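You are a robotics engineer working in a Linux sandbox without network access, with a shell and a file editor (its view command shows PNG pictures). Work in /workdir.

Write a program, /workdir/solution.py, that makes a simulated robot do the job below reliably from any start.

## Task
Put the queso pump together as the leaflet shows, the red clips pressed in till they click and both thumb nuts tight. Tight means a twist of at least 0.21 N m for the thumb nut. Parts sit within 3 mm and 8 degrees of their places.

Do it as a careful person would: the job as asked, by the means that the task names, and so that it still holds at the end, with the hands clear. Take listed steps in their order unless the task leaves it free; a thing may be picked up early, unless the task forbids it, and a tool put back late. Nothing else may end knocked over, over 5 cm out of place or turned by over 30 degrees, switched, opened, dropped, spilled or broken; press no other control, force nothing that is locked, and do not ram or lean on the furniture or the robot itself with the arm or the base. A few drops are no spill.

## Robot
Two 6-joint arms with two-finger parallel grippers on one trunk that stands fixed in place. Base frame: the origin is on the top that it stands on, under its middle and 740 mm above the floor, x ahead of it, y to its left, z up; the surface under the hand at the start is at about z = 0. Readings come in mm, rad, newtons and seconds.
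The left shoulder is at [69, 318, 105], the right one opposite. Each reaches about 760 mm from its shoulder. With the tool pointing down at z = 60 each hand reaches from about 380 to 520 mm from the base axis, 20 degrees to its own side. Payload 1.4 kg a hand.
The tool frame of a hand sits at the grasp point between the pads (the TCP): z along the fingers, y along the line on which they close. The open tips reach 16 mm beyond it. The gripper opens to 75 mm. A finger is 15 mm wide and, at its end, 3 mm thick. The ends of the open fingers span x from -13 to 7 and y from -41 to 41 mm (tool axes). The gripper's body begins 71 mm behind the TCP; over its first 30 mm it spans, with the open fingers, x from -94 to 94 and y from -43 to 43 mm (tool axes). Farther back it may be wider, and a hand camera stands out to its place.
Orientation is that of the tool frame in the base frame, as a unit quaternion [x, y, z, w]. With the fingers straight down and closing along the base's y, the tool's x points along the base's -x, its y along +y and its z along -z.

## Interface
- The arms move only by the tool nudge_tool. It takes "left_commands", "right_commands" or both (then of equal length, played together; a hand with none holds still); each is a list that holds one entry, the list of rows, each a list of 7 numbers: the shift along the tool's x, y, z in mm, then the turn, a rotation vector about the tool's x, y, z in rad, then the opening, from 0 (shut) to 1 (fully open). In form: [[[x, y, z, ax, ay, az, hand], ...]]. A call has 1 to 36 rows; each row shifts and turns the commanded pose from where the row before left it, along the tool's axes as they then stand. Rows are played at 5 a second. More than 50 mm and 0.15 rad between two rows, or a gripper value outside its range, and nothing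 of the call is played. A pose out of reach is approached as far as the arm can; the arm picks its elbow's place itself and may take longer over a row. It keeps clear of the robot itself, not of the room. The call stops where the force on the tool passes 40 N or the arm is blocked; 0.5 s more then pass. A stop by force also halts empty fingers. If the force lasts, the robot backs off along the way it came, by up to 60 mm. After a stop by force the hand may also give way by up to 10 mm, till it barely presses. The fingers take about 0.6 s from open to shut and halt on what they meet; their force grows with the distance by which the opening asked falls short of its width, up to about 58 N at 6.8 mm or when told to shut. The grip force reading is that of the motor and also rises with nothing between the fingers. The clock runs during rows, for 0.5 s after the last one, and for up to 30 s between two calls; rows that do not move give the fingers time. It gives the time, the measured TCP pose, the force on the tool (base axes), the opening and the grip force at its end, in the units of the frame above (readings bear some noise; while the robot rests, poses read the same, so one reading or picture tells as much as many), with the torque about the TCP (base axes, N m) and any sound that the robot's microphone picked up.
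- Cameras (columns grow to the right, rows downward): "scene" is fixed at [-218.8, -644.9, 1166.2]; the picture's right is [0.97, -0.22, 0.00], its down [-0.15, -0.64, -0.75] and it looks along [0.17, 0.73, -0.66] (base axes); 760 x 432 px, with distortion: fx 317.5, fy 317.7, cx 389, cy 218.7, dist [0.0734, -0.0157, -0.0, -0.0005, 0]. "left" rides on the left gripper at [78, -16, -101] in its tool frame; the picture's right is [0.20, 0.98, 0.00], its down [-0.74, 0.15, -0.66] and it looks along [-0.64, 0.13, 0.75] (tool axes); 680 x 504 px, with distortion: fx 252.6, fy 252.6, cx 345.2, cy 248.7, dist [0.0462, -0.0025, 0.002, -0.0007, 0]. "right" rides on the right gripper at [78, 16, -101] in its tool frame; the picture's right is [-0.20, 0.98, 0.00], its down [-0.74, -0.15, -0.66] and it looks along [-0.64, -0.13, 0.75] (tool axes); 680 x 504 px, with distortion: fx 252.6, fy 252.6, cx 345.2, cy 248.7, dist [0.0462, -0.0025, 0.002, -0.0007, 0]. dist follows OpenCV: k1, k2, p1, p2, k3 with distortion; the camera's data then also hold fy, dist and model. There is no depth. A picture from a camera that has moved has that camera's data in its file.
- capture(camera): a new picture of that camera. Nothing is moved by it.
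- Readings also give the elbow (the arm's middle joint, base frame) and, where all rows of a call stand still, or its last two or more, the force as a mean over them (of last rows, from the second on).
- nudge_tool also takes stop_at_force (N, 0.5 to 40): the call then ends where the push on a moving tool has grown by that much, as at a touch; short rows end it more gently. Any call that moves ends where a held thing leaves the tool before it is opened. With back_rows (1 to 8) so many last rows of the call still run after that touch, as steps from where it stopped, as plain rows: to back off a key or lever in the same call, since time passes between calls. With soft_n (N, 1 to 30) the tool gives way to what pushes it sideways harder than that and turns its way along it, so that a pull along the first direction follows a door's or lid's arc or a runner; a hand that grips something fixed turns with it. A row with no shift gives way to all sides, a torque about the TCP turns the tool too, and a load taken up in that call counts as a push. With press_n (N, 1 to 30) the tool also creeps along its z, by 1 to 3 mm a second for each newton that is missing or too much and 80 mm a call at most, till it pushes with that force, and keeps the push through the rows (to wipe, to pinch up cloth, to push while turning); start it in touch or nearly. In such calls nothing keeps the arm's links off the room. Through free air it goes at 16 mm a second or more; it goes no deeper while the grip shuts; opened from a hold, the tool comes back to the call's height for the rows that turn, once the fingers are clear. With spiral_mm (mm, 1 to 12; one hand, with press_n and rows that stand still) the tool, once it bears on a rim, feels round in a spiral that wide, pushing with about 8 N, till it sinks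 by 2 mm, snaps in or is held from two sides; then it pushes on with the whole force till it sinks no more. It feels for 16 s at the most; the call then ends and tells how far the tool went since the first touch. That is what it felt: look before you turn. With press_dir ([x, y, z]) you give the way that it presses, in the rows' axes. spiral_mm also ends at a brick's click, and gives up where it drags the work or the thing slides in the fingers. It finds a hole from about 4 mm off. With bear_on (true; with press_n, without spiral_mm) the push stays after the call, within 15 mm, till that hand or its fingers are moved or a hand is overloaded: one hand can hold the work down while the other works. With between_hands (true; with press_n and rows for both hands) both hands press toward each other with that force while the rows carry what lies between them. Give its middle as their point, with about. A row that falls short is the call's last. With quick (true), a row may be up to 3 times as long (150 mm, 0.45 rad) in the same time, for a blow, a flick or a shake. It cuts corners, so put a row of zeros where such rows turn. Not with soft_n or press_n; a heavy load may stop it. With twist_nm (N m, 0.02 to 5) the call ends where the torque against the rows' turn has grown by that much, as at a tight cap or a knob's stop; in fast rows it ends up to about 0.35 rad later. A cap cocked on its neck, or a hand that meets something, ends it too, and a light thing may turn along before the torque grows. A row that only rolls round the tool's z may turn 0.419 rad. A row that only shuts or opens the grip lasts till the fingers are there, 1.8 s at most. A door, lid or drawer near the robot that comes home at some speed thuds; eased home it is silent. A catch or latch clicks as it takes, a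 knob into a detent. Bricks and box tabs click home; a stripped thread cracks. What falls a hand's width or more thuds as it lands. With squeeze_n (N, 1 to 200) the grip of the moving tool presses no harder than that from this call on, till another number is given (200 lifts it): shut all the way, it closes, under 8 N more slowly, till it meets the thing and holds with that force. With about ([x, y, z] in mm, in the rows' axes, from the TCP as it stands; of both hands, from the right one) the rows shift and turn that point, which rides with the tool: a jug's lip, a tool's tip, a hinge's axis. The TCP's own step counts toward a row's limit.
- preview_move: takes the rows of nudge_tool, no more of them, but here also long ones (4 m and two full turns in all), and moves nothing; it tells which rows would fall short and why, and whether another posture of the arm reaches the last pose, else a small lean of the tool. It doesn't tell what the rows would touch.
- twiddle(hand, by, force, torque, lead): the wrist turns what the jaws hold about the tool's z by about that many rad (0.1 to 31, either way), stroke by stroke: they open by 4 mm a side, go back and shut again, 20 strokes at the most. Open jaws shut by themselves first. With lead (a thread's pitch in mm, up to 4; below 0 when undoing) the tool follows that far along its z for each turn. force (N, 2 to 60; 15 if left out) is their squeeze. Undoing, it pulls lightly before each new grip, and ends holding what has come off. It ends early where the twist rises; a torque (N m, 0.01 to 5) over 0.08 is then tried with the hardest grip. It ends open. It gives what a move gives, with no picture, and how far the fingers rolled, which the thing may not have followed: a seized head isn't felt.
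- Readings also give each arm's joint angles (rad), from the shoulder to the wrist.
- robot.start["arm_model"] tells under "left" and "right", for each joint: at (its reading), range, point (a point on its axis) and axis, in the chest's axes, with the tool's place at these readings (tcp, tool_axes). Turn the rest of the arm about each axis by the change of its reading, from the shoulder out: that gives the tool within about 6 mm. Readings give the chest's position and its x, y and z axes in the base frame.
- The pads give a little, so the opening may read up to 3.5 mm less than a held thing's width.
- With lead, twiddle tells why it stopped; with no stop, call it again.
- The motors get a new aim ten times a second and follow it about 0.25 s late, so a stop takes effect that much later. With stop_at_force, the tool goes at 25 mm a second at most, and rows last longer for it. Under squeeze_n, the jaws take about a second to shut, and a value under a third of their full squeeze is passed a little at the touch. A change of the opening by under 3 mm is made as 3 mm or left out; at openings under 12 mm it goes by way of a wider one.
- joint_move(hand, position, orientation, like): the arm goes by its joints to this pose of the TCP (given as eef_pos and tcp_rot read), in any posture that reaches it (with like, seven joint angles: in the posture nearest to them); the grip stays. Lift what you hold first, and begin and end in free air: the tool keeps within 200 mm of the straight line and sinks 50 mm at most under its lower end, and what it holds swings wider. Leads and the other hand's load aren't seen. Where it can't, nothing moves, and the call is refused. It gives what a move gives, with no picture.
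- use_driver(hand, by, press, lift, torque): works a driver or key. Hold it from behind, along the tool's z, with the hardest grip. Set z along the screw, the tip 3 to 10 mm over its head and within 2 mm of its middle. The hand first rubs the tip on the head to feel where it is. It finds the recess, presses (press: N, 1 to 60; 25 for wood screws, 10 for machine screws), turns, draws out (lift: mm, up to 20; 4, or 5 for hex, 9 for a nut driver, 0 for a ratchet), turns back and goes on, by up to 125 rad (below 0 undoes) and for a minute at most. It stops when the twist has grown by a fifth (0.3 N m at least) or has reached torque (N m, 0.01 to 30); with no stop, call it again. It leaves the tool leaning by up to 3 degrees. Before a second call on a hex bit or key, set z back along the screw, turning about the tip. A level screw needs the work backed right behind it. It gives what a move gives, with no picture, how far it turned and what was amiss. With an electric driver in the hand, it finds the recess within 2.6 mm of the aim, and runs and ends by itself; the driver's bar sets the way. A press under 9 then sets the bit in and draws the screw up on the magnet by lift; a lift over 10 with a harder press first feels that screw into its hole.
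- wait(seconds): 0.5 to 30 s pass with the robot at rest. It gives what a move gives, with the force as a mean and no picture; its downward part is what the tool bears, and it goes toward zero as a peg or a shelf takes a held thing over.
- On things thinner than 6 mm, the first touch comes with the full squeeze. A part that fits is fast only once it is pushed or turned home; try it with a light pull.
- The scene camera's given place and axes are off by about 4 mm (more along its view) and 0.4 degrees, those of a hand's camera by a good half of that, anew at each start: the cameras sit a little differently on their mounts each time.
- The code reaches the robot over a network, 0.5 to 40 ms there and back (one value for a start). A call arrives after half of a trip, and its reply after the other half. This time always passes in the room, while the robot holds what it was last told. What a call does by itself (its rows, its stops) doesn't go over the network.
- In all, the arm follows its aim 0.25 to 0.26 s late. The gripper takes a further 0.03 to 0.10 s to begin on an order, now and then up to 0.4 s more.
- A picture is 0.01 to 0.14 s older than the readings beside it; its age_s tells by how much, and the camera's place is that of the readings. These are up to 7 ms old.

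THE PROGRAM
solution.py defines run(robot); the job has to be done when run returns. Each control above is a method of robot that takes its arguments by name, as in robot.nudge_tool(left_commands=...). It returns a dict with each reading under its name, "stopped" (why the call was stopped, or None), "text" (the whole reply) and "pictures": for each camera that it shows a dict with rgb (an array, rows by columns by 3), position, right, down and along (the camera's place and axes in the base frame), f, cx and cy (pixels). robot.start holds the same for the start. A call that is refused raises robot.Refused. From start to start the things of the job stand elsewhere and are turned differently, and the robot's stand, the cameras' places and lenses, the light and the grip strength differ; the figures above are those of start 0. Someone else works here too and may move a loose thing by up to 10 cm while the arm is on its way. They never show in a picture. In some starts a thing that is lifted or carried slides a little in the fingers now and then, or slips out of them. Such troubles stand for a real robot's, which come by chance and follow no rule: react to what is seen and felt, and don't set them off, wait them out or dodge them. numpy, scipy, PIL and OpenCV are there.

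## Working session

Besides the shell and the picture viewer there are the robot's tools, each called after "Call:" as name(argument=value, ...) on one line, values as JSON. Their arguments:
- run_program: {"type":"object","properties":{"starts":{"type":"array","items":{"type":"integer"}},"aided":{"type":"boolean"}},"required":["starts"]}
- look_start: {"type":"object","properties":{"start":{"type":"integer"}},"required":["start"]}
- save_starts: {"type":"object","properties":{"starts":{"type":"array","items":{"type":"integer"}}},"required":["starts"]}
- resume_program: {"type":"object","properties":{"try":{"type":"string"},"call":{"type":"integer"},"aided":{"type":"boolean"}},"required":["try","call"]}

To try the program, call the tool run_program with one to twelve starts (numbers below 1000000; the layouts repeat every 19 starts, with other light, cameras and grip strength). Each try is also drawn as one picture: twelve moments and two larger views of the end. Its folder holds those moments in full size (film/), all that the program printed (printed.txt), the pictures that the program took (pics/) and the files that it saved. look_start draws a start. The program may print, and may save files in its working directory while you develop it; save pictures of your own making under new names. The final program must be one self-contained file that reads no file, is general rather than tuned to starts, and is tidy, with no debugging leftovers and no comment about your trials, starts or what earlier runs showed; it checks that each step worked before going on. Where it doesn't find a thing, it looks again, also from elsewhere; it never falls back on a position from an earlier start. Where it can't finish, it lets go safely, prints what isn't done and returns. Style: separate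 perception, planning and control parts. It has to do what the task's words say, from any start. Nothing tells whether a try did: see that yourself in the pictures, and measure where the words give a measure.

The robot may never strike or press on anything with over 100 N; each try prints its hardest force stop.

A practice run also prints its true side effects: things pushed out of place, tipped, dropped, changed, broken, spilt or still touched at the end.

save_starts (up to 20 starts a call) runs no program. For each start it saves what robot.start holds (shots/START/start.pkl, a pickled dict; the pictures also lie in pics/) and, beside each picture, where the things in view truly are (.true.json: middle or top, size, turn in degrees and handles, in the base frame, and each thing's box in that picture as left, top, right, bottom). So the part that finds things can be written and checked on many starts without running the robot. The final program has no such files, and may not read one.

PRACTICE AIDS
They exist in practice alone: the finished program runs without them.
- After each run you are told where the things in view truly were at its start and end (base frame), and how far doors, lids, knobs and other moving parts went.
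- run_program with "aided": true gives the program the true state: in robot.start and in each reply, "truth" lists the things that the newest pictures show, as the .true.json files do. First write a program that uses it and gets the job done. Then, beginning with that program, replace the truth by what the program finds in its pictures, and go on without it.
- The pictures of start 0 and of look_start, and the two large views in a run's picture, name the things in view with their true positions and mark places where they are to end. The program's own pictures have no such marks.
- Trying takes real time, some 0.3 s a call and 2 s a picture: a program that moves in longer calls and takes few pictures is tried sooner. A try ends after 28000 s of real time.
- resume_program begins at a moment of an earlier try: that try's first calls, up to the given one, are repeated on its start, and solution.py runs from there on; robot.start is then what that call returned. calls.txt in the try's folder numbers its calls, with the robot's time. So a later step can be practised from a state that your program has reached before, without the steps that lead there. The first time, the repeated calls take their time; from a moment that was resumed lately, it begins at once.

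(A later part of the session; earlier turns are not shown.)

Call:
run_program(starts=[213,214,216,219,220,222,223,225,227,228,230,221])

```text
start 213: the program ran to its end; ended at 1703 s after 875 calls; force stops 0; side effects: none; picture: runs/031_start213/film.png
truly, at the start (base frame, mm): pump housing middle [325.0, 350.0, 70.0], turned -90.0 degrees; bronze bush middle [470.0, 414.0, 17.0], turned -119.0 degrees; black rotor middle [415.0, 533.0, 29.0], turned -62.0 degrees; white roller middle [262.0, 697.0, 9.0], turned -172.0 degrees; white roller middle [144.0, 479.0, 9.0], turned 89.0 degrees; white roller middle [223.0, -14.0, 9.0], turned 180.0 degrees; white roller middle [247.0, 108.0, 22.0], turned -3.0 degrees; blue retainer middle [308.0, 567.0, 22.0], turned -84.0 degrees; pump tube middle [464.0, 668.0, 19.0], turned 114.0 degrees; clear cover middle [411.0, 135.0, 35.0], turned -90.0 degrees; red tube clip middle [159.0, 159.0, 15.0], turned -76.0 degrees; red tube clip middle [319.0, 140.0, 18.0], turned -149.0 degrees; thumb nut middle [358.0, 10.0, 14.0], turned 178.0 degrees; loose red shirt middle [272.0, -147.0, 44.0], its own corners (two of the hem, then the upper outer ends) [[177.0, -157.0, 5.0], [282.0, -128.0, 2.0], [192.0, -277.0, 12.0], [202.0, -88.0, 1.0]], the middle of its top edge [383.0, -180.0, 5.0], 12% lying open; brown prep board middle [436.0, 350.0, 6.0], turned -90.0 degrees
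truly, at the end (base frame, mm): pump housing middle [325.0, 350.0, 70.0], turned -90.0 degrees; black rotor middle [336.0, 350.0, 78.0], turned -88.0 degrees; white roller middle [351.0, 336.0, 77.0], turned -70.0 degrees; white roller middle [321.0, 335.0, 77.0], turned -112.0 degrees; white roller middle [320.0, 364.0, 77.0], turned -106.0 degrees; white roller middle [350.0, 365.0, 77.0], turned 85.0 degrees; blue retainer middle [336.0, 350.0, 97.0], turned -89.0 degrees; pump tube middle [302.0, 350.0, 77.0], turned -90.0 degrees; clear cover middle [336.0, 351.0, 110.0], turned -90.0 degrees; red tube clip middle [258.0, 311.0, 87.0], turned 89.0 degrees; red tube clip middle [258.0, 390.0, 87.0], turned 89.0 degrees; thumb nut middle [336.0, 422.0, 124.0], turned -96.0 degrees; thumb nut middle [336.0, 278.0, 124.0], turned -167.0 degrees; loose red shirt middle [272.0, -146.0, 42.0], its own corners (two of the hem, then the upper outer ends) [[177.0, -157.0, 5.0], [282.0, -128.0, 2.0], [192.0, -277.0, 12.0], [202.0, -88.0, 1.0]], the middle of its top edge [383.0, -180.0, 5.0], 12% lying open
sim 1703s real 3262s cpu 158s calls 875; [45] bush: the fingers stop 10 mm from their place | push nut [154. 389.  13.] by [-40.  69.   0.] c0.9 lean 10 z[16. 16.  4.] | [579] nut: it is not where it was | [724] nut: the fingers stop 6 mm from their place | [875] done: the pump is together and both nuts are tight

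start 214: the program ran to its end; ended at 1669 s after 849 calls; force stops 0; side effects: none; picture: runs/031_start214/film.png
truly, at the start (base frame, mm): pump housing middle [325.0, -50.0, 70.0], turned -90.0 degrees; bronze bush middle [458.0, 4.0, 17.0], turned -19.0 degrees; black rotor middle [290.0, 152.0, 29.0], turned 2.0 degrees; white roller middle [478.0, 69.0, 22.0], turned 169.0 degrees; white roller middle [479.0, -172.0, 22.0], turned 75.0 degrees; blue retainer middle [219.0, 265.0, 22.0], turned 125.0 degrees; pump tube middle [494.0, 248.0, 19.0], turned 108.0 degrees; clear cover middle [420.0, -349.0, 35.0], turned -169.0 degrees; red tube clip middle [309.0, -173.0, 18.0], turned -38.0 degrees; red tube clip middle [243.0, -390.0, 14.0], turned -17.0 degrees; thumb nut middle [155.0, -40.0, 14.0], turned 8.0 degrees; thumb nut middle [443.0, -213.0, 21.0], turned 97.0 degrees; brown prep board middle [436.0, -50.0, 6.0], turned -90.0 degrees; loose red shirt middle [272.0, -547.0, 44.0], its own corners (two of the hem, then the upper outer ends) [[177.0, -557.0, 5.0], [282.0, -528.0, 2.0], [192.0, -677.0, 12.0], [202.0, -488.0, 1.0]], the middle of its top edge [383.0, -580.0, 5.0], 12% lying open; queso pump leaflet middle [603.0, -50.0, 145.0], turned -90.0 degrees
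truly, at the end (base frame, mm): pump housing middle [324.0, -50.0, 70.0], turned -90.0 degrees; pump tube middle [299.0, -50.0, 77.0], turned -90.0 degrees; clear cover middle [336.0, -49.0, 110.0], turned -90.0 degrees; red tube clip middle [257.0, -10.0, 87.0], turned 90.0 degrees; red tube clip middle [257.0, -89.0, 87.0], turned -90.0 degrees; thumb nut middle [335.0, 22.0, 124.0], turned -124.0 degrees; thumb nut middle [335.0, -122.0, 124.0], turned 90.0 degrees; loose red shirt middle [272.0, -547.0, 44.0], its own corners (two of the hem, then the upper outer ends) [[177.0, -557.0, 5.0], [282.0, -528.0, 2.0], [192.0, -677.0, 12.0], [202.0, -488.0, 1.0]], the middle of its top edge [383.0, -580.0, 5.0], 12% lying open
sim 1669s real 3099s cpu 154s calls 849; [849] done: the pump is together and both nuts are tight

start 216: the program ran to its end; ended at 894 s after 557 calls; force stops 0; side effects: none; picture: runs/031_start216/film.png
truly, at the start (base frame, mm): pump housing middle [325.0, -50.0, 70.0], turned -90.0 degrees; bronze bush middle [458.0, 40.0, 17.0], turned -10.0 degrees; black rotor middle [297.0, 115.0, 29.0], turned 149.0 degrees; white roller middle [243.0, 181.0, 22.0], turned 44.0 degrees; white roller middle [145.0, 250.0, 9.0], turned -86.0 degrees; white roller middle [188.0, -369.0, 22.0], turned 21.0 degrees; white roller middle [437.0, -143.0, 22.0], turned -7.0 degrees; blue retainer middle [311.0, 262.0, 22.0], turned -20.0 degrees; pump tube middle [421.0, 172.0, 19.0], turned 0.0 degrees; clear cover middle [411.0, -265.0, 35.0], turned -90.0 degrees; red tube clip middle [180.0, -90.0, 18.0], turned 130.0 degrees; red tube clip middle [310.0, -388.0, 13.0], turned -46.0 degrees; thumb nut middle [133.0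, -99.0, 9.0], turned -9.0 degrees; thumb nut middle [323.0, -278.0, 21.0], turned -179.0 degrees; brown prep board middle [436.0, -50.0, 6.0], turned -90.0 degrees; loose red shirt middle [272.0, -547.0, 44.0], its own corners (two of the hem, then the upper outer ends) [[177.0, -557.0, 5.0], [282.0, -528.0, 2.0], [192.0, -677.0, 12.0], [202.0, -488.0, 1.0]], the middle of its top edge [383.0, -580.0, 5.0], 12% lying open
truly, at the end (base frame, mm): pump housing middle [325.0, -50.0, 70.0], turned -90.0 degrees; black rotor middle [336.0, -50.0, 78.0], turned -175.0 degrees; white roller middle [320.0, -37.0, 77.0], turned 39.0 degrees; white roller middle [262.0, -208.0, 22.0], turned -6.0 degrees; white roller middle [323.0, -66.0, 77.0], turned 129.0 degrees; blue retainer middle [311.0, 262.0, 22.0], turned -20.0 degrees; pump tube middle [421.0, 172.0, 19.0], turned 0.0 degrees; clear cover middle [411.0, -265.0, 35.0], turned -90.0 degrees; red tube clip middle [180.0, -90.0, 18.0], turned 130.0 degrees; red tube clip middle [310.0, -388.0, 13.0], turned -45.0 degrees; thumb nut middle [133.0, -99.0, 9.0], turned -9.0 degrees; thumb nut middle [323.0, -278.0, 21.0], turned -179.0 degrees; loose red shirt middle [272.0, -547.0, 44.0], its own corners (two of the hem, then the upper outer ends) [[177.0, -557.0, 5.0], [282.0, -528.0, 2.0], [192.0, -677.0, 12.0], [202.0, -488.0, 1.0]], the middle of its top edge [383.0, -580.0, 5.0], 12% lying open
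sim 894s real 1268s cpu 133s calls 557; [556] the roller could not be put in | [557] not done: roller, retainer, tube, clip, cover, nut

start 219: the program ran to its end; ended at 1500 s after 764 calls; force stops 0; side effects: none; picture: runs/031_start219/film.png
truly, at the start (base frame, mm): pump housing middle [316.0, 356.0, 70.0], turned -87.0 degrees; bronze bush middle [251.0, 680.0, 17.0], turned -109.0 degrees; black rotor middle [183.0, 670.0, 29.0], turned -173.0 degrees; white roller middle [318.0, 663.0, 22.0], turned -33.0 degrees; white roller middle [160.0, 51.0, 10.0], turned -147.0 degrees; white roller middle [271.0, 36.0, 22.0], turned -69.0 degrees; pump tube middle [402.0, 582.0, 19.0], turned 3.0 degrees; clear cover middle [411.0, 145.0, 35.0], turned -87.0 degrees; red tube clip middle [142.0, 295.0, 13.0], turned 135.0 degrees; thumb nut middle [240.0, 227.0, 21.0], turned 163.0 degrees; thumb nut middle [257.0, 98.0, 21.0], turned 126.0 degrees; brown prep board middle [427.0, 361.0, 6.0], turned -87.0 degrees; queso pump leaflet middle [594.0, 368.0, 145.0], turned -87.0 degrees; loose red shirt middle [272.0, -147.0, 44.0], its own corners (two of the hem, then the upper outer ends) [[177.0, -157.0, 5.0], [282.0, -128.0, 2.0], [192.0, -277.0, 12.0], [202.0, -88.0, 1.0]], the middle of its top edge [383.0, -180.0, 5.0], 12% lying open; folded crew shirt middle [346.0, -278.0, -289.0], turned -89.0 degrees; folded crew shirt middle [361.0, -281.0, -309.0], turned -91.0 degrees
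truly, at the end (base frame, mm): pump housing middle [316.0, 356.0, 70.0], turned -88.0 degrees; black rotor middle [326.0, 357.0, 78.0], turned -177.0 degrees; white roller middle [311.0, 370.0, 77.0], turned -45.0 degrees; white roller middle [340.0, 372.0, 77.0], turned 133.0 degrees; white roller middle [342.0, 342.0, 77.0], turned -1.0 degrees; white roller middle [312.0, 341.0, 77.0], turned 16.0 degrees; blue retainer middle [326.0, 357.0, 97.0], turned -87.0 degrees; pump tube middle [292.0, 355.0, 77.0], turned -88.0 degrees; clear cover middle [326.0, 355.0, 110.0], turned -88.0 degrees; red tube clip middle [250.0, 314.0, 87.0], turned 92.0 degrees; red tube clip middle [247.0, 393.0, 87.0], turned 92.0 degrees; thumb nut middle [324.0, 428.0, 124.0], turned 44.0 degrees; thumb nut middle [329.0, 284.0, 124.0], turned 149.0 degrees; loose red shirt middle [272.0, -147.0, 44.0], its own corners (two of the hem, then the upper outer ends) [[177.0, -157.0, 5.0], [282.0, -128.0, 2.0], [192.0, -277.0, 12.0], [202.0, -88.0, 1.0]], the middle of its top edge [383.0, -180.0, 5.0], 12% lying open; folded crew shirt middle [346.0, -278.0, -289.0], turned -89.0 degrees; folded crew shirt middle [361.0, -281.0, -309.0], turned -91.0 degrees
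sim 1500s real 3101s cpu 129s calls 764; [65] bush: it sticks 14 mm above its seat | [280] clip: the left arm was stopped: fell short | push clip [140. 292.  11.] by [ -30. -137.    0.] c2.7 lean 20 z[17. 17.  5.] | [356] clip: the fingers stop 7 mm from their place | push clip [255. 580.  17.] by [-25.  -1.   0.] c0.4 lean 0 z[15. 15. 15.] | [764] done: the pump is together and both nuts are tight

start 220: the program ran to its end; ended at 1334 s after 686 calls; force stops 0; side effects: none; picture: runs/031_start220/film.png
truly, at the start (base frame, mm): pump housing middle [325.0, 350.0, 70.0], turned -90.0 degrees; bronze bush middle [233.0, 473.0, 17.0], turned 44.0 degrees; black rotor middle [311.0, 500.0, 29.0], turned -90.0 degrees; white roller middle [260.0, 673.0, 22.0], turned -122.0 degrees; white roller middle [217.0, 678.0, 22.0], turned -35.0 degrees; white roller middle [148.0, 60.0, 10.0], turned -7.0 degrees; blue retainer middle [161.0, 570.0, 21.0], turned -165.0 degrees; pump tube middle [421.0, 572.0, 19.0], turned 0.0 degrees; clear cover middle [411.0, 135.0, 35.0], turned -90.0 degrees; red tube clip middle [237.0, 235.0, 18.0], turned 38.0 degrees; red tube clip middle [226.0, 135.0, 29.0], turned -90.0 degrees; thumb nut middle [128.0, 239.0, 9.0], turned 131.0 degrees; thumb nut middle [304.0, 107.0, 21.0], turned -117.0 degrees; brown prep board middle [436.0, 350.0, 6.0], turned -90.0 degrees; queso pump leaflet middle [603.0, 350.0, 145.0], turned -90.0 degrees; loose red shirt middle [272.0, -147.0, 44.0], its own corners (two of the hem, then the upper outer ends) [[177.0, -157.0, 5.0], [282.0, -128.0, 2.0], [192.0, -277.0, 12.0], [202.0, -88.0, 1.0]], the middle of its top edge [383.0, -180.0, 5.0], 12% lying open
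truly, at the end (base frame, mm): pump housing middle [325.0, 350.0, 70.0], turned -90.0 degrees; black rotor middle [336.0, 350.0, 78.0], turned 180.0 degrees; white roller middle [321.0, 365.0, 77.0], turned 122.0 degrees; blue retainer middle [336.0, 350.0, 97.0], turned 0.0 degrees; pump tube middle [302.0, 350.0, 77.0], turned -90.0 degrees; clear cover middle [335.0, 349.0, 110.0], turned -90.0 degrees; red tube clip middle [258.0, 311.0, 87.0], turned 90.0 degrees; red tube clip middle [258.0, 390.0, 87.0], turned 90.0 degrees; thumb nut middle [336.0, 422.0, 124.0], turned 18.0 degrees; thumb nut middle [336.0, 278.0, 124.0], turned -104.0 degrees; loose red shirt middle [272.0, -147.0, 44.0], its own corners (two of the hem, then the upper outer ends) [[177.0, -157.0, 5.0], [282.0, -128.0, 2.0], [192.0, -277.0, 12.0], [202.0, -88.0, 1.0]], the middle of its top edge [383.0, -180.0, 5.0], 12% lying open; folded crew shirt middle [346.0, -278.0, -289.0], turned -89.0 degrees; folded crew shirt middle [361.0, -281.0, -309.0], turned -91.0 degrees; shirt board middle [352.0, -280.0, -324.0], turned -90.0 degrees
sim 1334s real 2516s cpu 88s calls 686; [67] bush: it sticks 13 mm above its seat | push nut [116. 236.   9.] by [ -1. -80.   0.] c2.5 lean 40 z[7. 7. 7.] | [359] clip: it is not where it was | [686] done: the pump is together and both nuts are tight

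start 222: the program ran to its end; ended at 1404 s after 730 calls; force stops 0; side effects: none; picture: runs/031_start222/film.png
truly, at the start (base frame, mm): pump housing middle [325.0, 350.0, 70.0], turned -90.0 degrees; bronze bush middle [279.0, 666.0, 17.0], turned -89.0 degrees; black rotor middle [311.0, 500.0, 29.0], turned -90.0 degrees; white roller middle [183.0, 539.0, 22.0], turned -100.0 degrees; white roller middle [129.0, 101.0, 10.0], turned -11.0 degrees; blue retainer middle [181.0, 486.0, 22.0], turned -162.0 degrees; pump tube middle [423.0, 603.0, 19.0], turned -3.0 degrees; clear cover middle [411.0, 135.0, 35.0], turned -90.0 degrees; red tube clip middle [156.0, 346.0, 14.0], turned 131.0 degrees; red tube clip middle [467.0, 271.0, 18.0], turned -2.0 degrees; thumb nut middle [223.0, 184.0, 21.0], turned 3.0 degrees; thumb nut middle [446.0, 344.0, 21.0], turned 89.0 degrees; loose red shirt middle [272.0, -147.0, 44.0], its own corners (two of the hem, then the upper outer ends) [[177.0, -157.0, 5.0], [282.0, -128.0, 2.0], [192.0, -277.0, 12.0], [202.0, -88.0, 1.0]], the middle of its top edge [383.0, -180.0, 5.0], 12% lying open; brown prep board middle [436.0, 350.0, 6.0], turned -90.0 degrees
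truly, at the end (base frame, mm): pump housing middle [325.0, 350.0, 70.0], turned -90.0 degrees; black rotor middle [336.0, 350.0, 78.0], turned -89.0 degrees; white roller middle [320.0, 364.0, 77.0], turned 166.0 degrees; blue retainer middle [336.0, 350.0, 97.0], turned -180.0 degrees; pump tube middle [301.0, 350.0, 77.0], turned -90.0 degrees; clear cover middle [336.0, 351.0, 110.0], turned -90.0 degrees; red tube clip middle [258.0, 390.0, 87.0], turned 90.0 degrees; red tube clip middle [258.0, 311.0, 87.0], turned 90.0 degrees; thumb nut middle [336.0, 278.0, 124.0], turned 3.0 degrees; thumb nut middle [336.0, 422.0, 124.0], turned -64.0 degrees; loose red shirt middle [272.0, -147.0, 43.0], its own corners (two of the hem, then the upper outer ends) [[177.0, -157.0, 5.0], [282.0, -128.0, 2.0], [192.0, -277.0, 12.0], [202.0, -88.0, 1.0]], the middle of its top edge [383.0, -180.0, 5.0], 12% lying open
sim 1404s real 2817s cpu 122s calls 730; [272] clip: the left arm was stopped: fell short | push clip [146. 350.  13.] by [-37. 135.   0.] c1.9 lean 10 z[17. 17.  4.] | push clip [108. 409.   5.] by [-40.  69.   0.] c1.6 lean 30 z[6. 6. 6.] | [730] done: the pump is together and both nuts are tight

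start 223: the program ran to its end; ended at 1323 s after 690 calls; force stops 0; side effects: none; picture: runs/031_start223/film.png
truly, at the start (base frame, mm): pump housing middle [325.0, 350.0, 70.0], turned -90.0 degrees; bronze bush middle [287.0, 520.0, 17.0], turned 130.0 degrees; black rotor middle [410.0, 496.0, 29.0], turned 92.0 degrees; white roller middle [201.0, 700.0, 9.0], turned 3.0 degrees; white roller middle [250.0, 650.0, 22.0], turned -157.0 degrees; white roller middle [152.0, 119.0, 10.0], turned 111.0 degrees; white roller middle [392.0, 21.0, 22.0], turned -130.0 degrees; blue retainer middle [306.0, 638.0, 22.0], turned 2.0 degrees; pump tube middle [467.0, 623.0, 19.0], turned -88.0 degrees; clear cover middle [411.0, 135.0, 35.0], turned -90.0 degrees; red tube clip middle [197.0, 344.0, 18.0], turned -30.0 degrees; red tube clip middle [226.0, 135.0, 29.0], turned -90.0 degrees; thumb nut middle [179.0, 424.0, 21.0], turned 157.0 degrees; thumb nut middle [315.0, 71.0, 21.0], turned -34.0 degrees; loose red shirt middle [272.0, -147.0, 44.0], its own corners (two of the hem, then the upper outer ends) [[177.0, -157.0, 5.0], [282.0, -128.0, 2.0], [192.0, -277.0, 12.0], [202.0, -88.0, 1.0]], the middle of its top edge [383.0, -180.0, 5.0], 12% lying open; brown prep board middle [436.0, 350.0, 6.0], turned -90.0 degrees
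truly, at the end (base frame, mm): pump housing middle [325.0, 350.0, 70.0], turned -90.0 degrees; black rotor middle [336.0, 350.0, 78.0], turned -179.0 degrees; white roller middle [320.0, 365.0, 77.0], turned -71.0 degrees; white roller middle [350.0, 365.0, 77.0], turned -165.0 degrees; white roller middle [351.0, 336.0, 77.0], turned -115.0 degrees; white roller middle [321.0, 335.0, 77.0], turned -19.0 degrees; blue retainer middle [336.0, 350.0, 97.0], turned -1.0 degrees; pump tube middle [301.0, 350.0, 77.0], turned -90.0 degrees; clear cover middle [335.0, 351.0, 110.0], turned -90.0 degrees; red tube clip middle [258.0, 311.0, 87.0], turned -90.0 degrees; red tube clip middle [257.0, 390.0, 87.0], turned 90.0 degrees; thumb nut middle [335.0, 422.0, 124.0], turned 63.0 degrees; thumb nut middle [336.0, 278.0, 124.0], turned -20.0 degrees; loose red shirt middle [272.0, -147.0, 44.0], its own corners (two of the hem, then the upper outer ends) [[177.0, -157.0, 5.0], [282.0, -128.0, 2.0], [192.0, -277.0, 12.0], [202.0, -88.0, 1.0]], the middle of its top edge [383.0, -180.0, 5.0], 12% lying open
sim 1323s real 2494s cpu 79s calls 690; push clip [191. 350.  16.] by [   2. -140.    0.] c1.2 lean 0 z[15. 15. 15.] | [690] done: the pump is together and both nuts are tight

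start 225: the program ran to its end; ended at 843 s after 472 calls; force stops 0; side effects: none; picture: runs/031_start225/film.png
truly, at the start (base frame, mm): pump housing middle [212.0, 69.0, 68.0], turned 2.0 degrees; bronze bush middle [407.0, 67.0, 17.0], turned -102.0 degrees; white roller middle [276.0, 277.0, 22.0], turned -46.0 degrees; white roller middle [444.0, 190.0, 22.0], turned -24.0 degrees; white roller middle [327.0, -163.0, 22.0], turned 111.0 degrees; blue retainer middle [283.0, 360.0, 22.0], turned 44.0 degrees; pump tube middle [415.0, 339.0, 19.0], turned -7.0 degrees; clear cover middle [411.0, -165.0, 35.0], turned -90.0 degrees; red tube clip middle [263.0, -103.0, 18.0], turned -92.0 degrees; red tube clip middle [357.0, 54.0, 18.0], turned -81.0 degrees; thumb nut middle [149.0, -63.0, 15.0], turned 112.0 degrees; thumb nut middle [344.0, -291.0, 14.0], turned 50.0 degrees; loose red shirt middle [272.0, -447.0, 44.0], its own corners (two of the hem, then the upper outer ends) [[177.0, -457.0, 5.0], [282.0, -428.0, 2.0], [192.0, -577.0, 12.0], [202.0, -388.0, 1.0]], the middle of its top edge [383.0, -480.0, 5.0], 12% lying open; brown prep board middle [436.0, 50.0, 6.0], turned -90.0 degrees; queso pump leaflet middle [603.0, 50.0, 145.0], turned -90.0 degrees
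truly, at the end (base frame, mm): pump housing middle [211.0, 69.0, 68.0], turned 2.0 degrees; black rotor middle [211.0, 80.0, 76.0], turned 92.0 degrees; blue retainer middle [210.0, 80.0, 95.0], turned -88.0 degrees; pump tube middle [212.0, 44.0, 75.0], turned 2.0 degrees; clear cover middle [411.0, -165.0, 35.0], turned -90.0 degrees; red tube clip middle [253.0, 4.0, 86.0], turned -177.0 degrees; red tube clip middle [357.0, 54.0, 18.0], turned -81.0 degrees; thumb nut middle [149.0, -63.0, 15.0], turned 112.0 degrees; thumb nut middle [343.0, -291.0, 14.0], turned 52.0 degrees; loose red shirt middle [272.0, -447.0, 44.0], its own corners (two of the hem, then the upper outer ends) [[177.0, -457.0, 5.0], [282.0, -428.0, 2.0], [192.0, -577.0, 12.0], [202.0, -388.0, 1.0]], the middle of its top edge [383.0, -480.0, 5.0], 12% lying open
sim 843s real 1170s cpu 80s calls 472; [95] bush: it sticks 13 mm above its seat | [251] roller: the right arm was stopped: fell short | push roller [ 165. -279.    9.] by [-35. 136.   0.] c3.2 lean 40 z[18. 18. 18.] | [405] clip: no grasp reaches it, and it cannot be pushed | [409] clip: no grasp reaches it, and it cannot be pushed | [413] clip: no grasp reaches it, and it cannot be pushed | [417] clip: no grasp reaches it, and it cannot be pushed | [421] clip: no grasp reaches it, and it cannot be pushed | [426] clip: no grasp reaches it, and it cannot be pushed | [430] clip: no grasp reaches it, and it cannot be pushed | [434] clip: no grasp reaches it, and it cannot be pushed | [438] clip: no grasp reaches it, and it cannot b

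start 227: the program ran to its end; ended at 1672 s after 877 calls; force stops 1, the hardest at 40 N; side effects: none; picture: runs/031_start227/film.png
truly, at the start (base frame, mm): pump housing middle [325.0, 350.0, 70.0], turned -90.0 degrees; bronze bush middle [203.0, 477.0, 17.0], turned -128.0 degrees; black rotor middle [447.0, 566.0, 29.0], turned 107.0 degrees; white roller middle [453.0, 466.0, 22.0], turned 126.0 degrees; white roller middle [392.0, 465.0, 22.0], turned 109.0 degrees; white roller middle [173.0, 10.0, 10.0], turned -139.0 degrees; white roller middle [397.0, 27.0, 22.0], turned -174.0 degrees; blue retainer middle [295.0, 619.0, 22.0], turned -178.0 degrees; pump tube middle [156.0, 662.0, 15.0], turned -74.0 degrees; clear cover middle [411.0, 135.0, 35.0], turned -90.0 degrees; red tube clip middle [337.0, 11.0, 15.0], turned 137.0 degrees; thumb nut middle [171.0, 219.0, 21.0], turned -88.0 degrees; thumb nut middle [296.0, 130.0, 21.0], turned -90.0 degrees; loose red shirt middle [272.0, -147.0, 44.0], its own corners (two of the hem, then the upper outer ends) [[177.0, -157.0, 5.0], [282.0, -128.0, 2.0], [192.0, -277.0, 12.0], [202.0, -88.0, 1.0]], the middle of its top edge [383.0, -180.0, 5.0], 12% lying open; brown prep board middle [436.0, 350.0, 6.0], turned -90.0 degrees
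truly, at the end (base frame, mm): pump housing middle [325.0, 350.0, 70.0], turned -90.0 degrees; black rotor middle [336.0, 350.0, 78.0], turned 90.0 degrees; white roller middle [321.0, 365.0, 77.0], turned 164.0 degrees; white roller middle [351.0, 365.0, 77.0], turned 75.0 degrees; white roller middle [321.0, 335.0, 77.0], turned 9.0 degrees; white roller middle [351.0, 335.0, 77.0], turned 134.0 degrees; blue retainer middle [336.0, 350.0, 97.0], turned 180.0 degrees; pump tube middle [301.0, 350.0, 77.0], turned -90.0 degrees; clear cover middle [337.0, 350.0, 110.0], turned -90.0 degrees; red tube clip middle [258.0, 390.0, 87.0], turned -90.0 degrees; red tube clip middle [258.0, 311.0, 87.0], turned 90.0 degrees; thumb nut middle [336.0, 422.0, 124.0], turned -76.0 degrees; thumb nut middle [336.0, 278.0, 124.0], turned -72.0 degrees; loose red shirt middle [274.0, -146.0, 41.0], its own corners (two of the hem, then the upper outer ends) [[177.0, -157.0, 5.0], [282.0, -128.0, 2.0], [193.0, -278.0, 12.0], [202.0, -87.0, 1.0]], the middle of its top edge [383.0, -180.0, 5.0], 12% lying open
sim 1672s real 4149s cpu 135s calls 877; [191] roller: it has slipped in the fingers | push clip [174. 359.  17.] by [-0. 80.  0.] c0.7 lean 0 z[16. 16. 16.] | [417] clip: it sticks 13 mm above its seat | [440] clip: it sticks 12 mm above its seat | [475] clip: the left arm was stopped: stopped in row 5 (left hand): the force on the tool passed its limit at 40 N (the readings are from after the stop); the commanded pose is now the measured one | [524] clip: it is not where it was | [877] done: the pump is together and both nuts are tight

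start 228: the program ran to its end; ended at 1917 s after 977 calls; force stops 0; side effects: none; picture: runs/031_start228/film.png
truly, at the start (base frame, mm): pump housing middle [325.0, 350.0, 70.0], turned -90.0 degrees; bronze bush middle [160.0, 583.0, 13.0], turned 63.0 degrees; black rotor middle [311.0, 500.0, 29.0], turned -90.0 degrees; white roller middle [249.0, 519.0, 22.0], turned -78.0 degrees; white roller middle [147.0, 673.0, 9.0], turned 85.0 degrees; white roller middle [145.0, 81.0, 10.0], turned 92.0 degrees; white roller middle [388.0, 24.0, 22.0], turned 173.0 degrees; blue retainer middle [256.0, 679.0, 22.0], turned -156.0 degrees; pump tube middle [421.0, 572.0, 19.0], turned 0.0 degrees; clear cover middle [411.0, 135.0, 35.0], turned -90.0 degrees; red tube clip middle [157.0, 248.0, 14.0], turned -166.0 degrees; red tube clip middle [252.0, 111.0, 18.0], turned 140.0 degrees; thumb nut middle [180.0, 432.0, 21.0], turned 88.0 degrees; thumb nut middle [280.0, -23.0, 9.0], turned -56.0 degrees; loose red shirt middle [272.0, -147.0, 44.0], its own corners (two of the hem, then the upper outer ends) [[177.0, -157.0, 5.0], [282.0, -128.0, 2.0], [192.0, -277.0, 12.0], [202.0, -88.0, 1.0]], the middle of its top edge [383.0, -180.0, 5.0], 12% lying open; brown prep board middle [436.0, 350.0, 6.0], turned -90.0 degrees
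truly, at the end (base frame, mm): pump housing middle [325.0, 350.0, 70.0], turned -90.0 degrees; black rotor middle [336.0, 350.0, 78.0], turned -93.0 degrees; white roller middle [351.0, 364.0, 77.0], turned 160.0 degrees; blue retainer middle [335.0, 350.0, 97.0], turned 178.0 degrees; pump tube middle [299.0, 350.0, 77.0], turned -90.0 degrees; clear cover middle [336.0, 351.0, 110.0], turned -90.0 degrees; red tube clip middle [258.0, 390.0, 87.0], turned -90.0 degrees; thumb nut middle [335.0, 278.0, 124.0], turned -20.0 degrees; thumb nut middle [336.0, 422.0, 124.0], turned 17.0 degrees
sim 1917s real 3685s cpu 193s calls 977; push clip [164. 249.  12.] by [ -36. -135.    0.] c1.3 lean 10 z[17. 17.  4.] | [337] tube: it sticks 3 mm above its seat | [432] clip: it sticks 15 mm above its seat | [684] nut: it is not where it was | [704] nut: it is not where it was | [742] nut: the housing is not in view of the right arm | [768] nut: no grasp reaches it, and it cannot be pushed | [772] nut: it is not where it was | [977] done: the pump is together and both nuts are tight

start 230: the program ran to its end; ended at 1262 s after 723 calls; force stops 4, the hardest at 42 N; side effects: none; picture: runs/031_start230/film.png
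truly, at the start (base frame, mm): pump housing middle [300.0, 279.0, 70.0], turned 79.0 degrees; black rotor middle [295.0, 534.0, 29.0], turned -91.0 degrees; white roller middle [184.0, 582.0, 22.0], turned -72.0 degrees; white roller middle [214.0, 44.0, 22.0], turned 2.0 degrees; white roller middle [307.0, 133.0, 22.0], turned -94.0 degrees; pump tube middle [421.0, 552.0, 19.0], turned -6.0 degrees; clear cover middle [398.0, 69.0, 35.0], turned -95.0 degrees; red tube clip middle [428.0, 298.0, 18.0], turned -89.0 degrees; thumb nut middle [140.0, 228.0, 9.0], turned -102.0 degrees; thumb nut middle [272.0, -17.0, 9.0], turned -45.0 degrees; brown prep board middle [436.0, 350.0, 6.0], turned -90.0 degrees; queso pump leaflet middle [603.0, 350.0, 145.0], turned -90.0 degrees; loose red shirt middle [272.0, -147.0, 44.0], its own corners (two of the hem, then the upper outer ends) [[177.0, -157.0, 5.0], [282.0, -128.0, 2.0], [192.0, -277.0, 12.0], [202.0, -88.0, 1.0]], the middle of its top edge [383.0, -180.0, 5.0], 12% lying open; folded crew shirt middle [346.0, -278.0, -289.0], turned -89.0 degrees; folded crew shirt middle [361.0, -281.0, -309.0], turned -91.0 degrees; party platter middle [372.0, 410.0, -293.0], turned -90.0 degrees
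truly, at the end (base frame, mm): pump housing middle [305.0, 380.0, 70.0], turned 131.0 degrees; blue retainer middle [296.0, 372.0, 97.0], turned -50.0 degrees; pump tube middle [323.0, 395.0, 77.0], turned 130.0 degrees; clear cover middle [398.0, 69.0, 35.0], turned -95.0 degrees; red tube clip middle [330.0, 453.0, 88.0], turned 131.0 degrees; red tube clip middle [218.0, 557.0, 18.0], turned 30.0 degrees; thumb nut middle [89.0, 145.0, 9.0], turned -102.0 degrees; thumb nut middle [272.0, -17.0, 9.0], turned -45.0 degrees; loose red shirt middle [272.0, -147.0, 44.0], its own corners (two of the hem, then the upper outer ends) [[177.0, -157.0, 5.0], [282.0, -128.0, 2.0], [192.0, -277.0, 12.0], [202.0, -88.0, 1.0]], the middle of its top edge [383.0, -180.0, 5.0], 12% lying open; folded crew shirt middle [346.0, -278.0, -289.0], turned -89.0 degrees; folded crew shirt middle [361.0, -281.0, -309.0], turned -91.0 degrees
sim 1262s real 2092s cpu 180s calls 723; push nut [132. 228.   9.] by [-21. -77.   0.] c2.1 lean 20 z[5. 5. 5.] | [436] clip: it is not where it was | [453] clip: the left arm was stopped: stopped in row 6 (left hand): the force on the tool passed its limit at 42 N (the readings are from after the stop); the commanded pose is now the measured one | [465] clip: the fingers stop 27 mm from their place | push clip [212. 558.  18.] by [-25.   0.   0.] c0.3 lean 0 z[15. 15. 15.] | [499] clip: the left arm was stopped: stopped in row 6 (left hand): the force on the tool passed its limit at 41 N (the readings are from after the stop); the commanded pose is now the measured one | [512] clip: the left arm was stopped: stopped in row 6 (left

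start 221: the program ran to its end; ended at 1907 s after 944 calls; force stops 0; side effects: none; picture: runs/031_start221/film.png
truly, at the start (base frame, mm): pump housing middle [325.0, -50.0, 70.0], turned -90.0 degrees; bronze bush middle [158.0, 155.0, 13.0], turned -87.0 degrees; black rotor middle [453.0, 31.0, 29.0], turned 87.0 degrees; white roller middle [280.0, 210.0, 22.0], turned -2.0 degrees; white roller middle [393.0, 69.0, 22.0], turned -126.0 degrees; white roller middle [223.0, -421.0, 10.0], turned 96.0 degrees; white roller middle [235.0, -403.0, 9.0], turned -6.0 degrees; blue retainer middle [289.0, 111.0, 22.0], turned -91.0 degrees; pump tube middle [428.0, 194.0, 19.0], turned 12.0 degrees; clear cover middle [411.0, -265.0, 35.0], turned -90.0 degrees; red tube clip middle [120.0, -58.0, 6.0], turned -82.0 degrees; red tube clip middle [464.0, -71.0, 18.0], turned 79.0 degrees; thumb nut middle [314.0, -316.0, 21.0], turned 39.0 degrees; brown prep board middle [436.0, -50.0, 6.0], turned -90.0 degrees; loose red shirt middle [272.0, -547.0, 44.0], its own corners (two of the hem, then the upper outer ends) [[177.0, -557.0, 5.0], [282.0, -528.0, 2.0], [192.0, -677.0, 12.0], [202.0, -488.0, 1.0]], the middle of its top edge [383.0, -580.0, 5.0], 12% lying open; queso pump leaflet middle [603.0, -50.0, 145.0], turned -90.0 degrees
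truly, at the end (base frame, mm): pump housing middle [325.0, -47.0, 70.0], turned -92.0 degrees; black rotor middle [336.0, -47.0, 78.0], turned 88.0 degrees; white roller middle [321.0, -31.0, 77.0], turned -38.0 degrees; white roller middle [320.0, -61.0, 77.0], turned -81.0 degrees; white roller middle [350.0, -63.0, 77.0], turned -6.0 degrees; white roller middle [351.0, -33.0, 77.0], turned 76.0 degrees; blue retainer middle [336.0, -47.0, 97.0], turned -92.0 degrees; pump tube middle [302.0, -46.0, 77.0], turned -93.0 degrees; clear cover middle [336.0, -46.0, 110.0], turned -92.0 degrees; red tube clip middle [260.0, -5.0, 87.0], turned -93.0 degrees; red tube clip middle [257.0, -84.0, 87.0], turned -90.0 degrees; thumb nut middle [339.0, 24.0, 124.0], turned 153.0 degrees; thumb nut middle [333.0, -119.0, 124.0], turned 55.0 degrees; loose red shirt middle [272.0, -547.0, 44.0], its own corners (two of the hem, then the upper outer ends) [[177.0, -557.0, 5.0], [282.0, -528.0, 2.0], [192.0, -677.0, 12.0], [202.0, -488.0, 1.0]], the middle of its top edge [383.0, -580.0, 5.0], 12% lying open
sim 1907s real 3819s cpu 210s calls 944; [262] roller: the fingers stop 5 mm from their place | [419] clip: it has slipped in the fingers | [499] clip: the fingers stop 6 mm from their place | [518] clip: it has slipped in the fingers | [802] nut: the housing is not where it was | [944] done: the pump is together and both nuts are tight
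```

```bash
cd /workdir/runs; echo == 216; awk -F'[][ ]' '$2>=170 && $2<=260' 031_start216/log.txt | grep -v "outright\|  run \|  housing" | cut -c1-170 | head -70
```

```text
== 216
[171 327s]  follow_held 0.79/135 0.68/133 [ 0.2 -0.   0.1] [ 0.1 -0.2 -0. ]deg w 17.5 ov27
[174 331s]  follow_held 0.78/135 0.77/135 [ 0. -0.  0.] [-0.  -0.1  0. ]deg w 17.5 ov28
[177 336s]  follow_held 0.77/133 0.75/133 [ 0.  -0.1 -0.2] [ 0.1 -0.1 -0. ]deg w 17.5 ov29
[180 339s]  follow_held 0.83/135 0.83/132 [0. 0. 0.] [-0.1  0.   0. ]deg w 17.5 ov30
[186 353s]   wiggle (3,) [335.2 -66.6  91.7] F [1.2 2.1 3.3]
[187 358s]   wiggle (5,) [335.8 -66.9  90.7] F [1.2 1.4 2.3]
[194 366s]  at seat roller 0.90 [ 0.4 -0.2  0.1] [ 0.6 -0.8 -0.4]deg ['ov31', 'ov32']
[194 366s] DONE roller
[194 366s] choose roller right cost 1.5 seat 0 w 19/33 at [ 451. -137.   35.] lean 10
[194 366s] choose roller left cost 12.6 seat 0 w 19/31 at [159. 247.  22.] lean 15
[196 373s]  follow_part roller True 0.78/197 0.79/196 [ 454.4 -140.2   21.3] tilt 0 ov33
[196 373s] choose roller right cost 1.2 seat 0 w 19/33 at [ 452. -138.   34.] lean 10
[198 377s]  land miss [-0.5 -0.  -0.2]
[200 378s]  first_held 0.73/138 [-2.   0.2  0.1] [ 0.3 -0.8 -0. ]deg w 17.5 ov34
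[202 380s]  follow_held 0.78/141 0.84/133 [-0.7 -0.5  1.1] [ 0.4 -0.9 -0.1]deg w 17.5 ov35
[202 380s] places 5 right cost 1.9 seat 3 w 19/26 at [362. -36.  90.] lean 9
[206 388s]  follow_held 0.79/131 0.68/129 [ 0.1 -0.1  0. ] [-0.1 -0.   0. ]deg w 17.5 ov36
[209 392s]  follow_held 0.84/131 0.73/133 [-0.  0.  0.] [-0.1 -0.1  0. ]deg w 17.5 ov37
[212 396s]  follow_held 0.79/131 0.67/133 [ 0. -0.  0.] [-0.  0.  0.]deg w 17.5 ov38
[215 400s]  follow_held 0.84/131 0.70/133 [-0.  0.  0.] [-0.  0.  0.]deg w 17.5 ov39
[227 419s]  at seat roller 0.85 [ 0.2  0.1 -0.6] [ 0.8 -0.8 -0.3]deg ['ov40', 'ov41']
[227 419s] DONE roller
[227 419s] choose roller left cost 15.4 seat 0 w 19/31 at [159. 247.  22.] lean 15
[227 419s] choose roller left cost 12.6 seat 0 w 19/31 at [159. 247.  22.] lean 15
[230 432s]  follow_part roller True 0.79/184 0.79/183 [158.4 250.8   8.8] tilt 90 ov42
[230 432s] choose roller left cost 14.7 seat 0 w 19/31 at [160. 247.  22.] lean 15
[232 437s]  land miss [-0.8  0.7 -0.4]
[234 439s]  first_held 0.68/152 [-2.5  0.  -0.2] [ 0.  -1.8  1.2]deg w 17.5 ov43
[236 441s]  follow_held 0.74/151 0.76/147 [-0.2 -0.1  0.3] [ 0.  -0.2 -0. ]deg w 17.5 ov44
[236 441s] places 75 left cost 12.8 seat None w 19/33 at [281. 143.  35.] lean 2
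[238 445s]  follow_held 0.76/150 0.78/150 [-0.2  0.2  0.2] [ 0.  -0.1 -0. ]deg w 17.5 ov45
[241 450s] choose roller left cost 10.1 seat 0 w 19/33 at [274. 138.  33.] lean 40
[243 458s]  follow_part roller True 0.91/155 0.94/155 [281.6 139.9  20.9] tilt 90 ov46
[243 458s] choose roller left cost 10.3 seat 0 w 19/31 at [273. 135.  32.] lean 40
[245 463s]  land miss [-0.3  0.9  0.6]
[247 465s]  first_held 0.84/130 [-0.8  0.4  1.5] [ 1.2  2.1 -1.4]deg w 18.2 ov47
[249 467s]  follow_held 0.86/132 0.93/130 [-1.1  0.2  1.7] [-0.   0.4  0. ]deg w 18.2 ov48
[249 467s] places 75 left cost 8.5 seat None w 19/33 at [217.  92.  32.] lean 53
[252 476s]  follow_held 0.87/130 0.91/128 [ 0.  -0.1 -0.3] [-0.3 -0.2  0.4]deg w 18.2 ov49
[255 482s] choose roller right cost 4.7 seat 0 w 19/33 at [231.  91.  35.] lean 10
[258 493s]  follow_part roller True 0.85/206 0.89/204 [228.   93.9  21.4] tilt 2 ov50
[258 493s] choose roller right cost 4.1 seat 0 w 19/33 at [226.  91.  34.] lean 12
[260 498s]  land miss [-0.1 -0.7  0.2]
```

```bash
cd /workdir/runs; echo == 225; awk -F'[][ ]' '$2>=370 && $2<=412' 031_start225/log.txt | grep -v "outright\|  run \|  housing" | cut -c1-170 | head -40; echo == 230; awk -F'[][ ]' '$2>=400 && $2<=530' 031_start230/log.txt | grep -v "outright\|  run " | cut -c1-190 | head -80
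```

```text
== 225
[370 689s]  first_held 0.89/347 [ 0.7 -0.2 -1.3] [ 0.6 -0.5 -1.1]deg w 31.3 ov72
[372 691s]  follow_held 0.81/349 0.85/356 [ 0.6  0.1 -0.7] [-0.1  0.2  0. ]deg w 31.3 ov73
[372 691s] places 6 right cost 23.3 seat 1 w 32/46 at [268.  -8. 103.] lean 60
[376 701s]  follow_held 0.88/348 0.88/348 [-0.2 -0.1  0.3] [-0.1 -0.3  0.2]deg w 31.3 ov74
[379 705s]  follow_held 0.84/348 0.85/348 [-0.1 -0.1  0.1] [-0.1 -0.2  0. ]deg w 31.3 ov75
[382 709s]  follow_held 0.90/348 0.89/348 [-0.  0.  0.] [-0.  -0.1  0.1]deg w 31.3 ov76
[385 713s]  follow_held 0.88/348 0.88/348 [-0.  -0.   0.1] [ 0.  -0.1  0. ]deg w 31.3 ov77
[393 733s]   reply None {'heard': 'snap'}
[394 738s]   press True
[401 749s]  at seat clip 0.82 [ 0.7  0.9 -2.2] [-0.7  0.8  1.5]deg ['ov78', 'ov79']
[401 749s] DONE clip
[401 749s] choose clip None
[405 754s]  follow_part clip True 0.85/768 0.86/391 [373.8  56.3  17. ] tilt 90 ov80
[405 754s] inspected clip ['ov81', 'ov82']
[405 754s] choose clip None
[405 754s] choose_push None
[405 754s] !! clip: no grasp reaches it, and it cannot be pushed
[405 754s] choose clip None
[409 760s]  follow_part clip True 0.85/779 0.88/382 [373.4  56.6  17.2] tilt 90 ov83
[409 760s] inspected clip ['ov84', 'ov85']
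[409 760s] choose clip None
[409 760s] choose_push None
[409 760s] !! clip: no grasp reaches it, and it cannot be pushed
[409 760s] choose clip None
== 230
[401 731s]   wiggle (3,) [365.9 304.8 114.6] F [-1.6  0.3 -0.8]
[406 739s]   reply None {'heard': 'snap'}
[407 741s]   press True
[414 749s]   housing 0.90/1924 [-0.4 -0.   0.4] [-0.   0.2  0.1]deg
[414 749s]   housing 0.93/1584 [0.3 0.  0.5] [0.1 0.1 0.1]deg
[414 749s]  at seat clip 0.84 [ 0.7 -0.3 -2.8] [ 1.1 -0.1  0.4]deg ['ov102', 'ov103']
[414 749s] DONE clip
[414 749s] choose clip left cost 10.7 seat 0 w 32/44 at [413. 297.  30.] lean 0
[416 754s]  follow_part clip True 0.89/134 0.90/133 [420.5 297.8  18.2] tilt 90 ov104
[416 754s] choose clip left cost 10.0 seat 0 w 32/46 at [412. 298.  31.] lean 0
[418 759s]  land miss [ 0.1  1.2 -0.2]
[420 760s]  first_held 0.08/284 [-0.  -0.  -1.8] [0.  0.1 0. ]deg w 31.3 ov105
[422 763s]  follow_held 0.47/244 0.38/338 [-3.9  0.4  4.3] [-2.1 -3.  -1.6]deg w 31.3 ov106
[422 763s] places 75 left cost 9.8 seat None w 32/46 at [215. 550.  34.] lean 4
[424 770s]  follow_held 0.83/264 0.85/266 [0. 0. 0.] [-0.1 -0.8  0.1]deg w 31.3 ov107
[427 775s] choose clip left cost 7.1 seat 0 w 32/44 at [218. 545.  29.] lean 40
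[433 783s]  follow_part clip True 0.81/1020 0.82/525 [212.1 558.9  17.6] tilt 90 ov108
[433 783s] inspected clip ['ov109', 'ov110']
[433 783s] choose clip left cost 7.1 seat 0 w 32/44 at [221. 543.  28.] lean 40
[436 788s]  follow_part clip False 0.19/365 0.19/371 [212.1 558.9  17.6] tilt 90 ov111
[436 788s] !! clip: it is not where it was
[442 796s] hunt clip True [211. 558.  18.]
[442 796s] choose clip left cost 7.1 seat 0 w 32/44 at [219. 544.  30.] lean 40
[446 802s]  follow_part clip True 0.79/989 0.84/503 [211.1 558.1  17.7] tilt 90 ov112
[446 802s] inspected clip ['ov113', 'ov114']
[446 802s] choose clip left cost 7.1 seat 0 w 32/44 at [219. 544.  30.] lean 40
[449 812s]  follow_part clip True 0.76/183 0.75/166 [210.7 553.6  20.4] tilt 91 ov115
[449 812s] choose clip left cost 7.9 seat 0 w 32/44 at [217. 537.  34.] lean 42
[451 817s]   reply stopped in row 6 (left hand): the force on the tool passed its limit at 42 N (the readings are from after the stop); the commanded pose is now the measured one {}
[453 819s] !! clip: the left arm was stopped: stopped in row 6 (left hand): the force on the tool passed its limit at 42 N (the readings are from after the stop); the commanded pose is now t
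[453 819s] choose clip left cost 7.9 seat 0 w 32/44 at [217. 537.  34.] lean 42
[456 826s]   reply None {'heard': 'pop'}
[457 826s]  follow_part clip False 0.55/878 0.14/511 [210.7 553.6  20.4] tilt 91 ov116
[457 826s] inspected clip ['ov117', 'ov118']
[457 826s] choose clip left cost 7.1 seat 0 w 32/46 at [223. 541.  30.] lean 40
[459 833s]  follow_part clip True 0.80/338 0.82/339 [211.6 559.3  18.4] tilt 90 ov119
[459 833s] choose clip left cost 6.8 seat 0 w 32/44 at [220. 544.  29.] lean 40
[465 844s]  land miss [11.5 -1.2 24.5]
[465 844s] !! clip: the fingers stop 27 mm from their place
[466 846s] choose clip left cost 7.1 seat 0 w 32/44 at [220. 545.  30.] lean 40
[470 853s]  follow_part clip True 0.74/973 0.84/492 [211.6 558.4  17.9] tilt 90 ov120
[470 853s] inspected clip ['ov121', 'ov122']
[470 853s] choose clip left cost 7.1 seat 0 w 32/44 at [220. 544.  30.] lean 40
[470 853s] choose_push ('left', np.float64(0.3), array([-25.,   0.,   0.]))
[475 873s]  land miss [ 0.2  0.2 -0. ]
[478 879s] PUSHED push clip [212. 558.  18.] by [-25.   0.   0.] c0.3 lean 0 z[15. 15. 15.]
[484 886s]   reply None {'heard': 'snap'}
[485 886s] hunt clip True [186. 553.  18.]
[485 886s] choose clip left cost 7.3 seat 0 w 32/44 at [190. 537.  30.] lean 41
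[489 896s]  follow_part clip True 0.81/1029 0.81/547 [185.7 553.3  18. ] tilt 90 ov123
[489 896s] inspected clip ['ov124', 'ov125']
[489 896s] choose clip left cost 7.3 seat 0 w 32/44 at [190. 537.  30.] lean 40
[491 901s]  follow_part clip True 0.86/32 0.89/32 [179.9 546.5  18. ] tilt 90 ov126
[491 901s] choose clip left cost 7.2 seat 0 w 32/44 at [184. 531.  30.] lean 40
[497 913s]   reply stopped in row 6 (left hand): the force on the tool passed its limit at 41 N (the readings are from after the stop); the commanded pose is now the measured one {}
[499 914s] !! clip: the left arm was stopped: stopped in row 6 (left hand): the force on the tool passed its limit at 41 N (the readings are from after the stop); the commanded pose is now t
[499 914s] choose clip left cost 10.2 seat 0 w 32/46 at [182. 536.  31.] lean 10
[503 922s]  follow_part clip True 0.75/927 0.69/516 [186.8 552.1  17.8] tilt 91 ov127
[503 922s] inspected clip ['ov128', 'ov129']
[503 922s] choose clip left cost 7.1 seat 0 w 32/44 at [192. 535.  28.] lean 41
[506 930s]  follow_part clip True 0.78/300 0.82/301 [184.7 554.2  18.5] tilt 90 ov130
[506 930s] choose clip left cost 6.8 seat 0 w 32/44 at [190. 537.  29.] lean 40
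[510 938s]   reply stopped in row 6 (left hand): the force on the tool passed its limit at 42 N (the readings are from after the stop); the commanded pose is now the measured one {}
[512 940s] !! clip: the left arm was stopped: stopped in row 6 (left hand): the force on the tool passed its limit at 42 N (the readings are from after the stop); the commanded pose is now t
[512 940s] choose clip left cost 10.2 seat 0 w 32/46 at [188. 544.  31.] lean 10
[516 947s]  follow_part clip True 0.75/977 0.84/511 [184.6 553.7  17.9] tilt 90 ov131
[516 947s] inspected clip ['ov132', 'ov133']
[516 947s] choose clip left cost 10.2 seat 0 w 32/46 at [187. 545.  31.] lean 0
[519 952s]  follow_part clip True 0.79/359 0.81/361 [184.2 552.3  18.3] tilt 90 ov134
[519 952s] choose clip left cost 9.9 seat 0 w 32/46 at [186. 544.  31.] lean 0
[521 957s]  land miss [-0.2 -0.6 -0.6]
[523 958s]  first_held 0.70/248 [-2.2  0.1 -0.7] [ 0.1 -1.6 -0.2]deg w 31.3 ov135
[525 960s]  follow_held 0.71/251 0.88/255 [-2.7  0.5  3.3] [-1.6 -2.3 -1.2]deg w 31.3 ov136
[525 960s] places 75 left cost 9.7 seat None w 32/46 at [216. 550.  34.] lean 4
[527 963s]  follow_held 0.86/258 0.88/246 [ 0. -0. -0.] [ 0.1 -0.1  0. ]deg w 31.3 ov137
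[530 968s] choose clip left cost 9.9 seat 0 w 32/46 at [214. 553.  31.] lean 0
```

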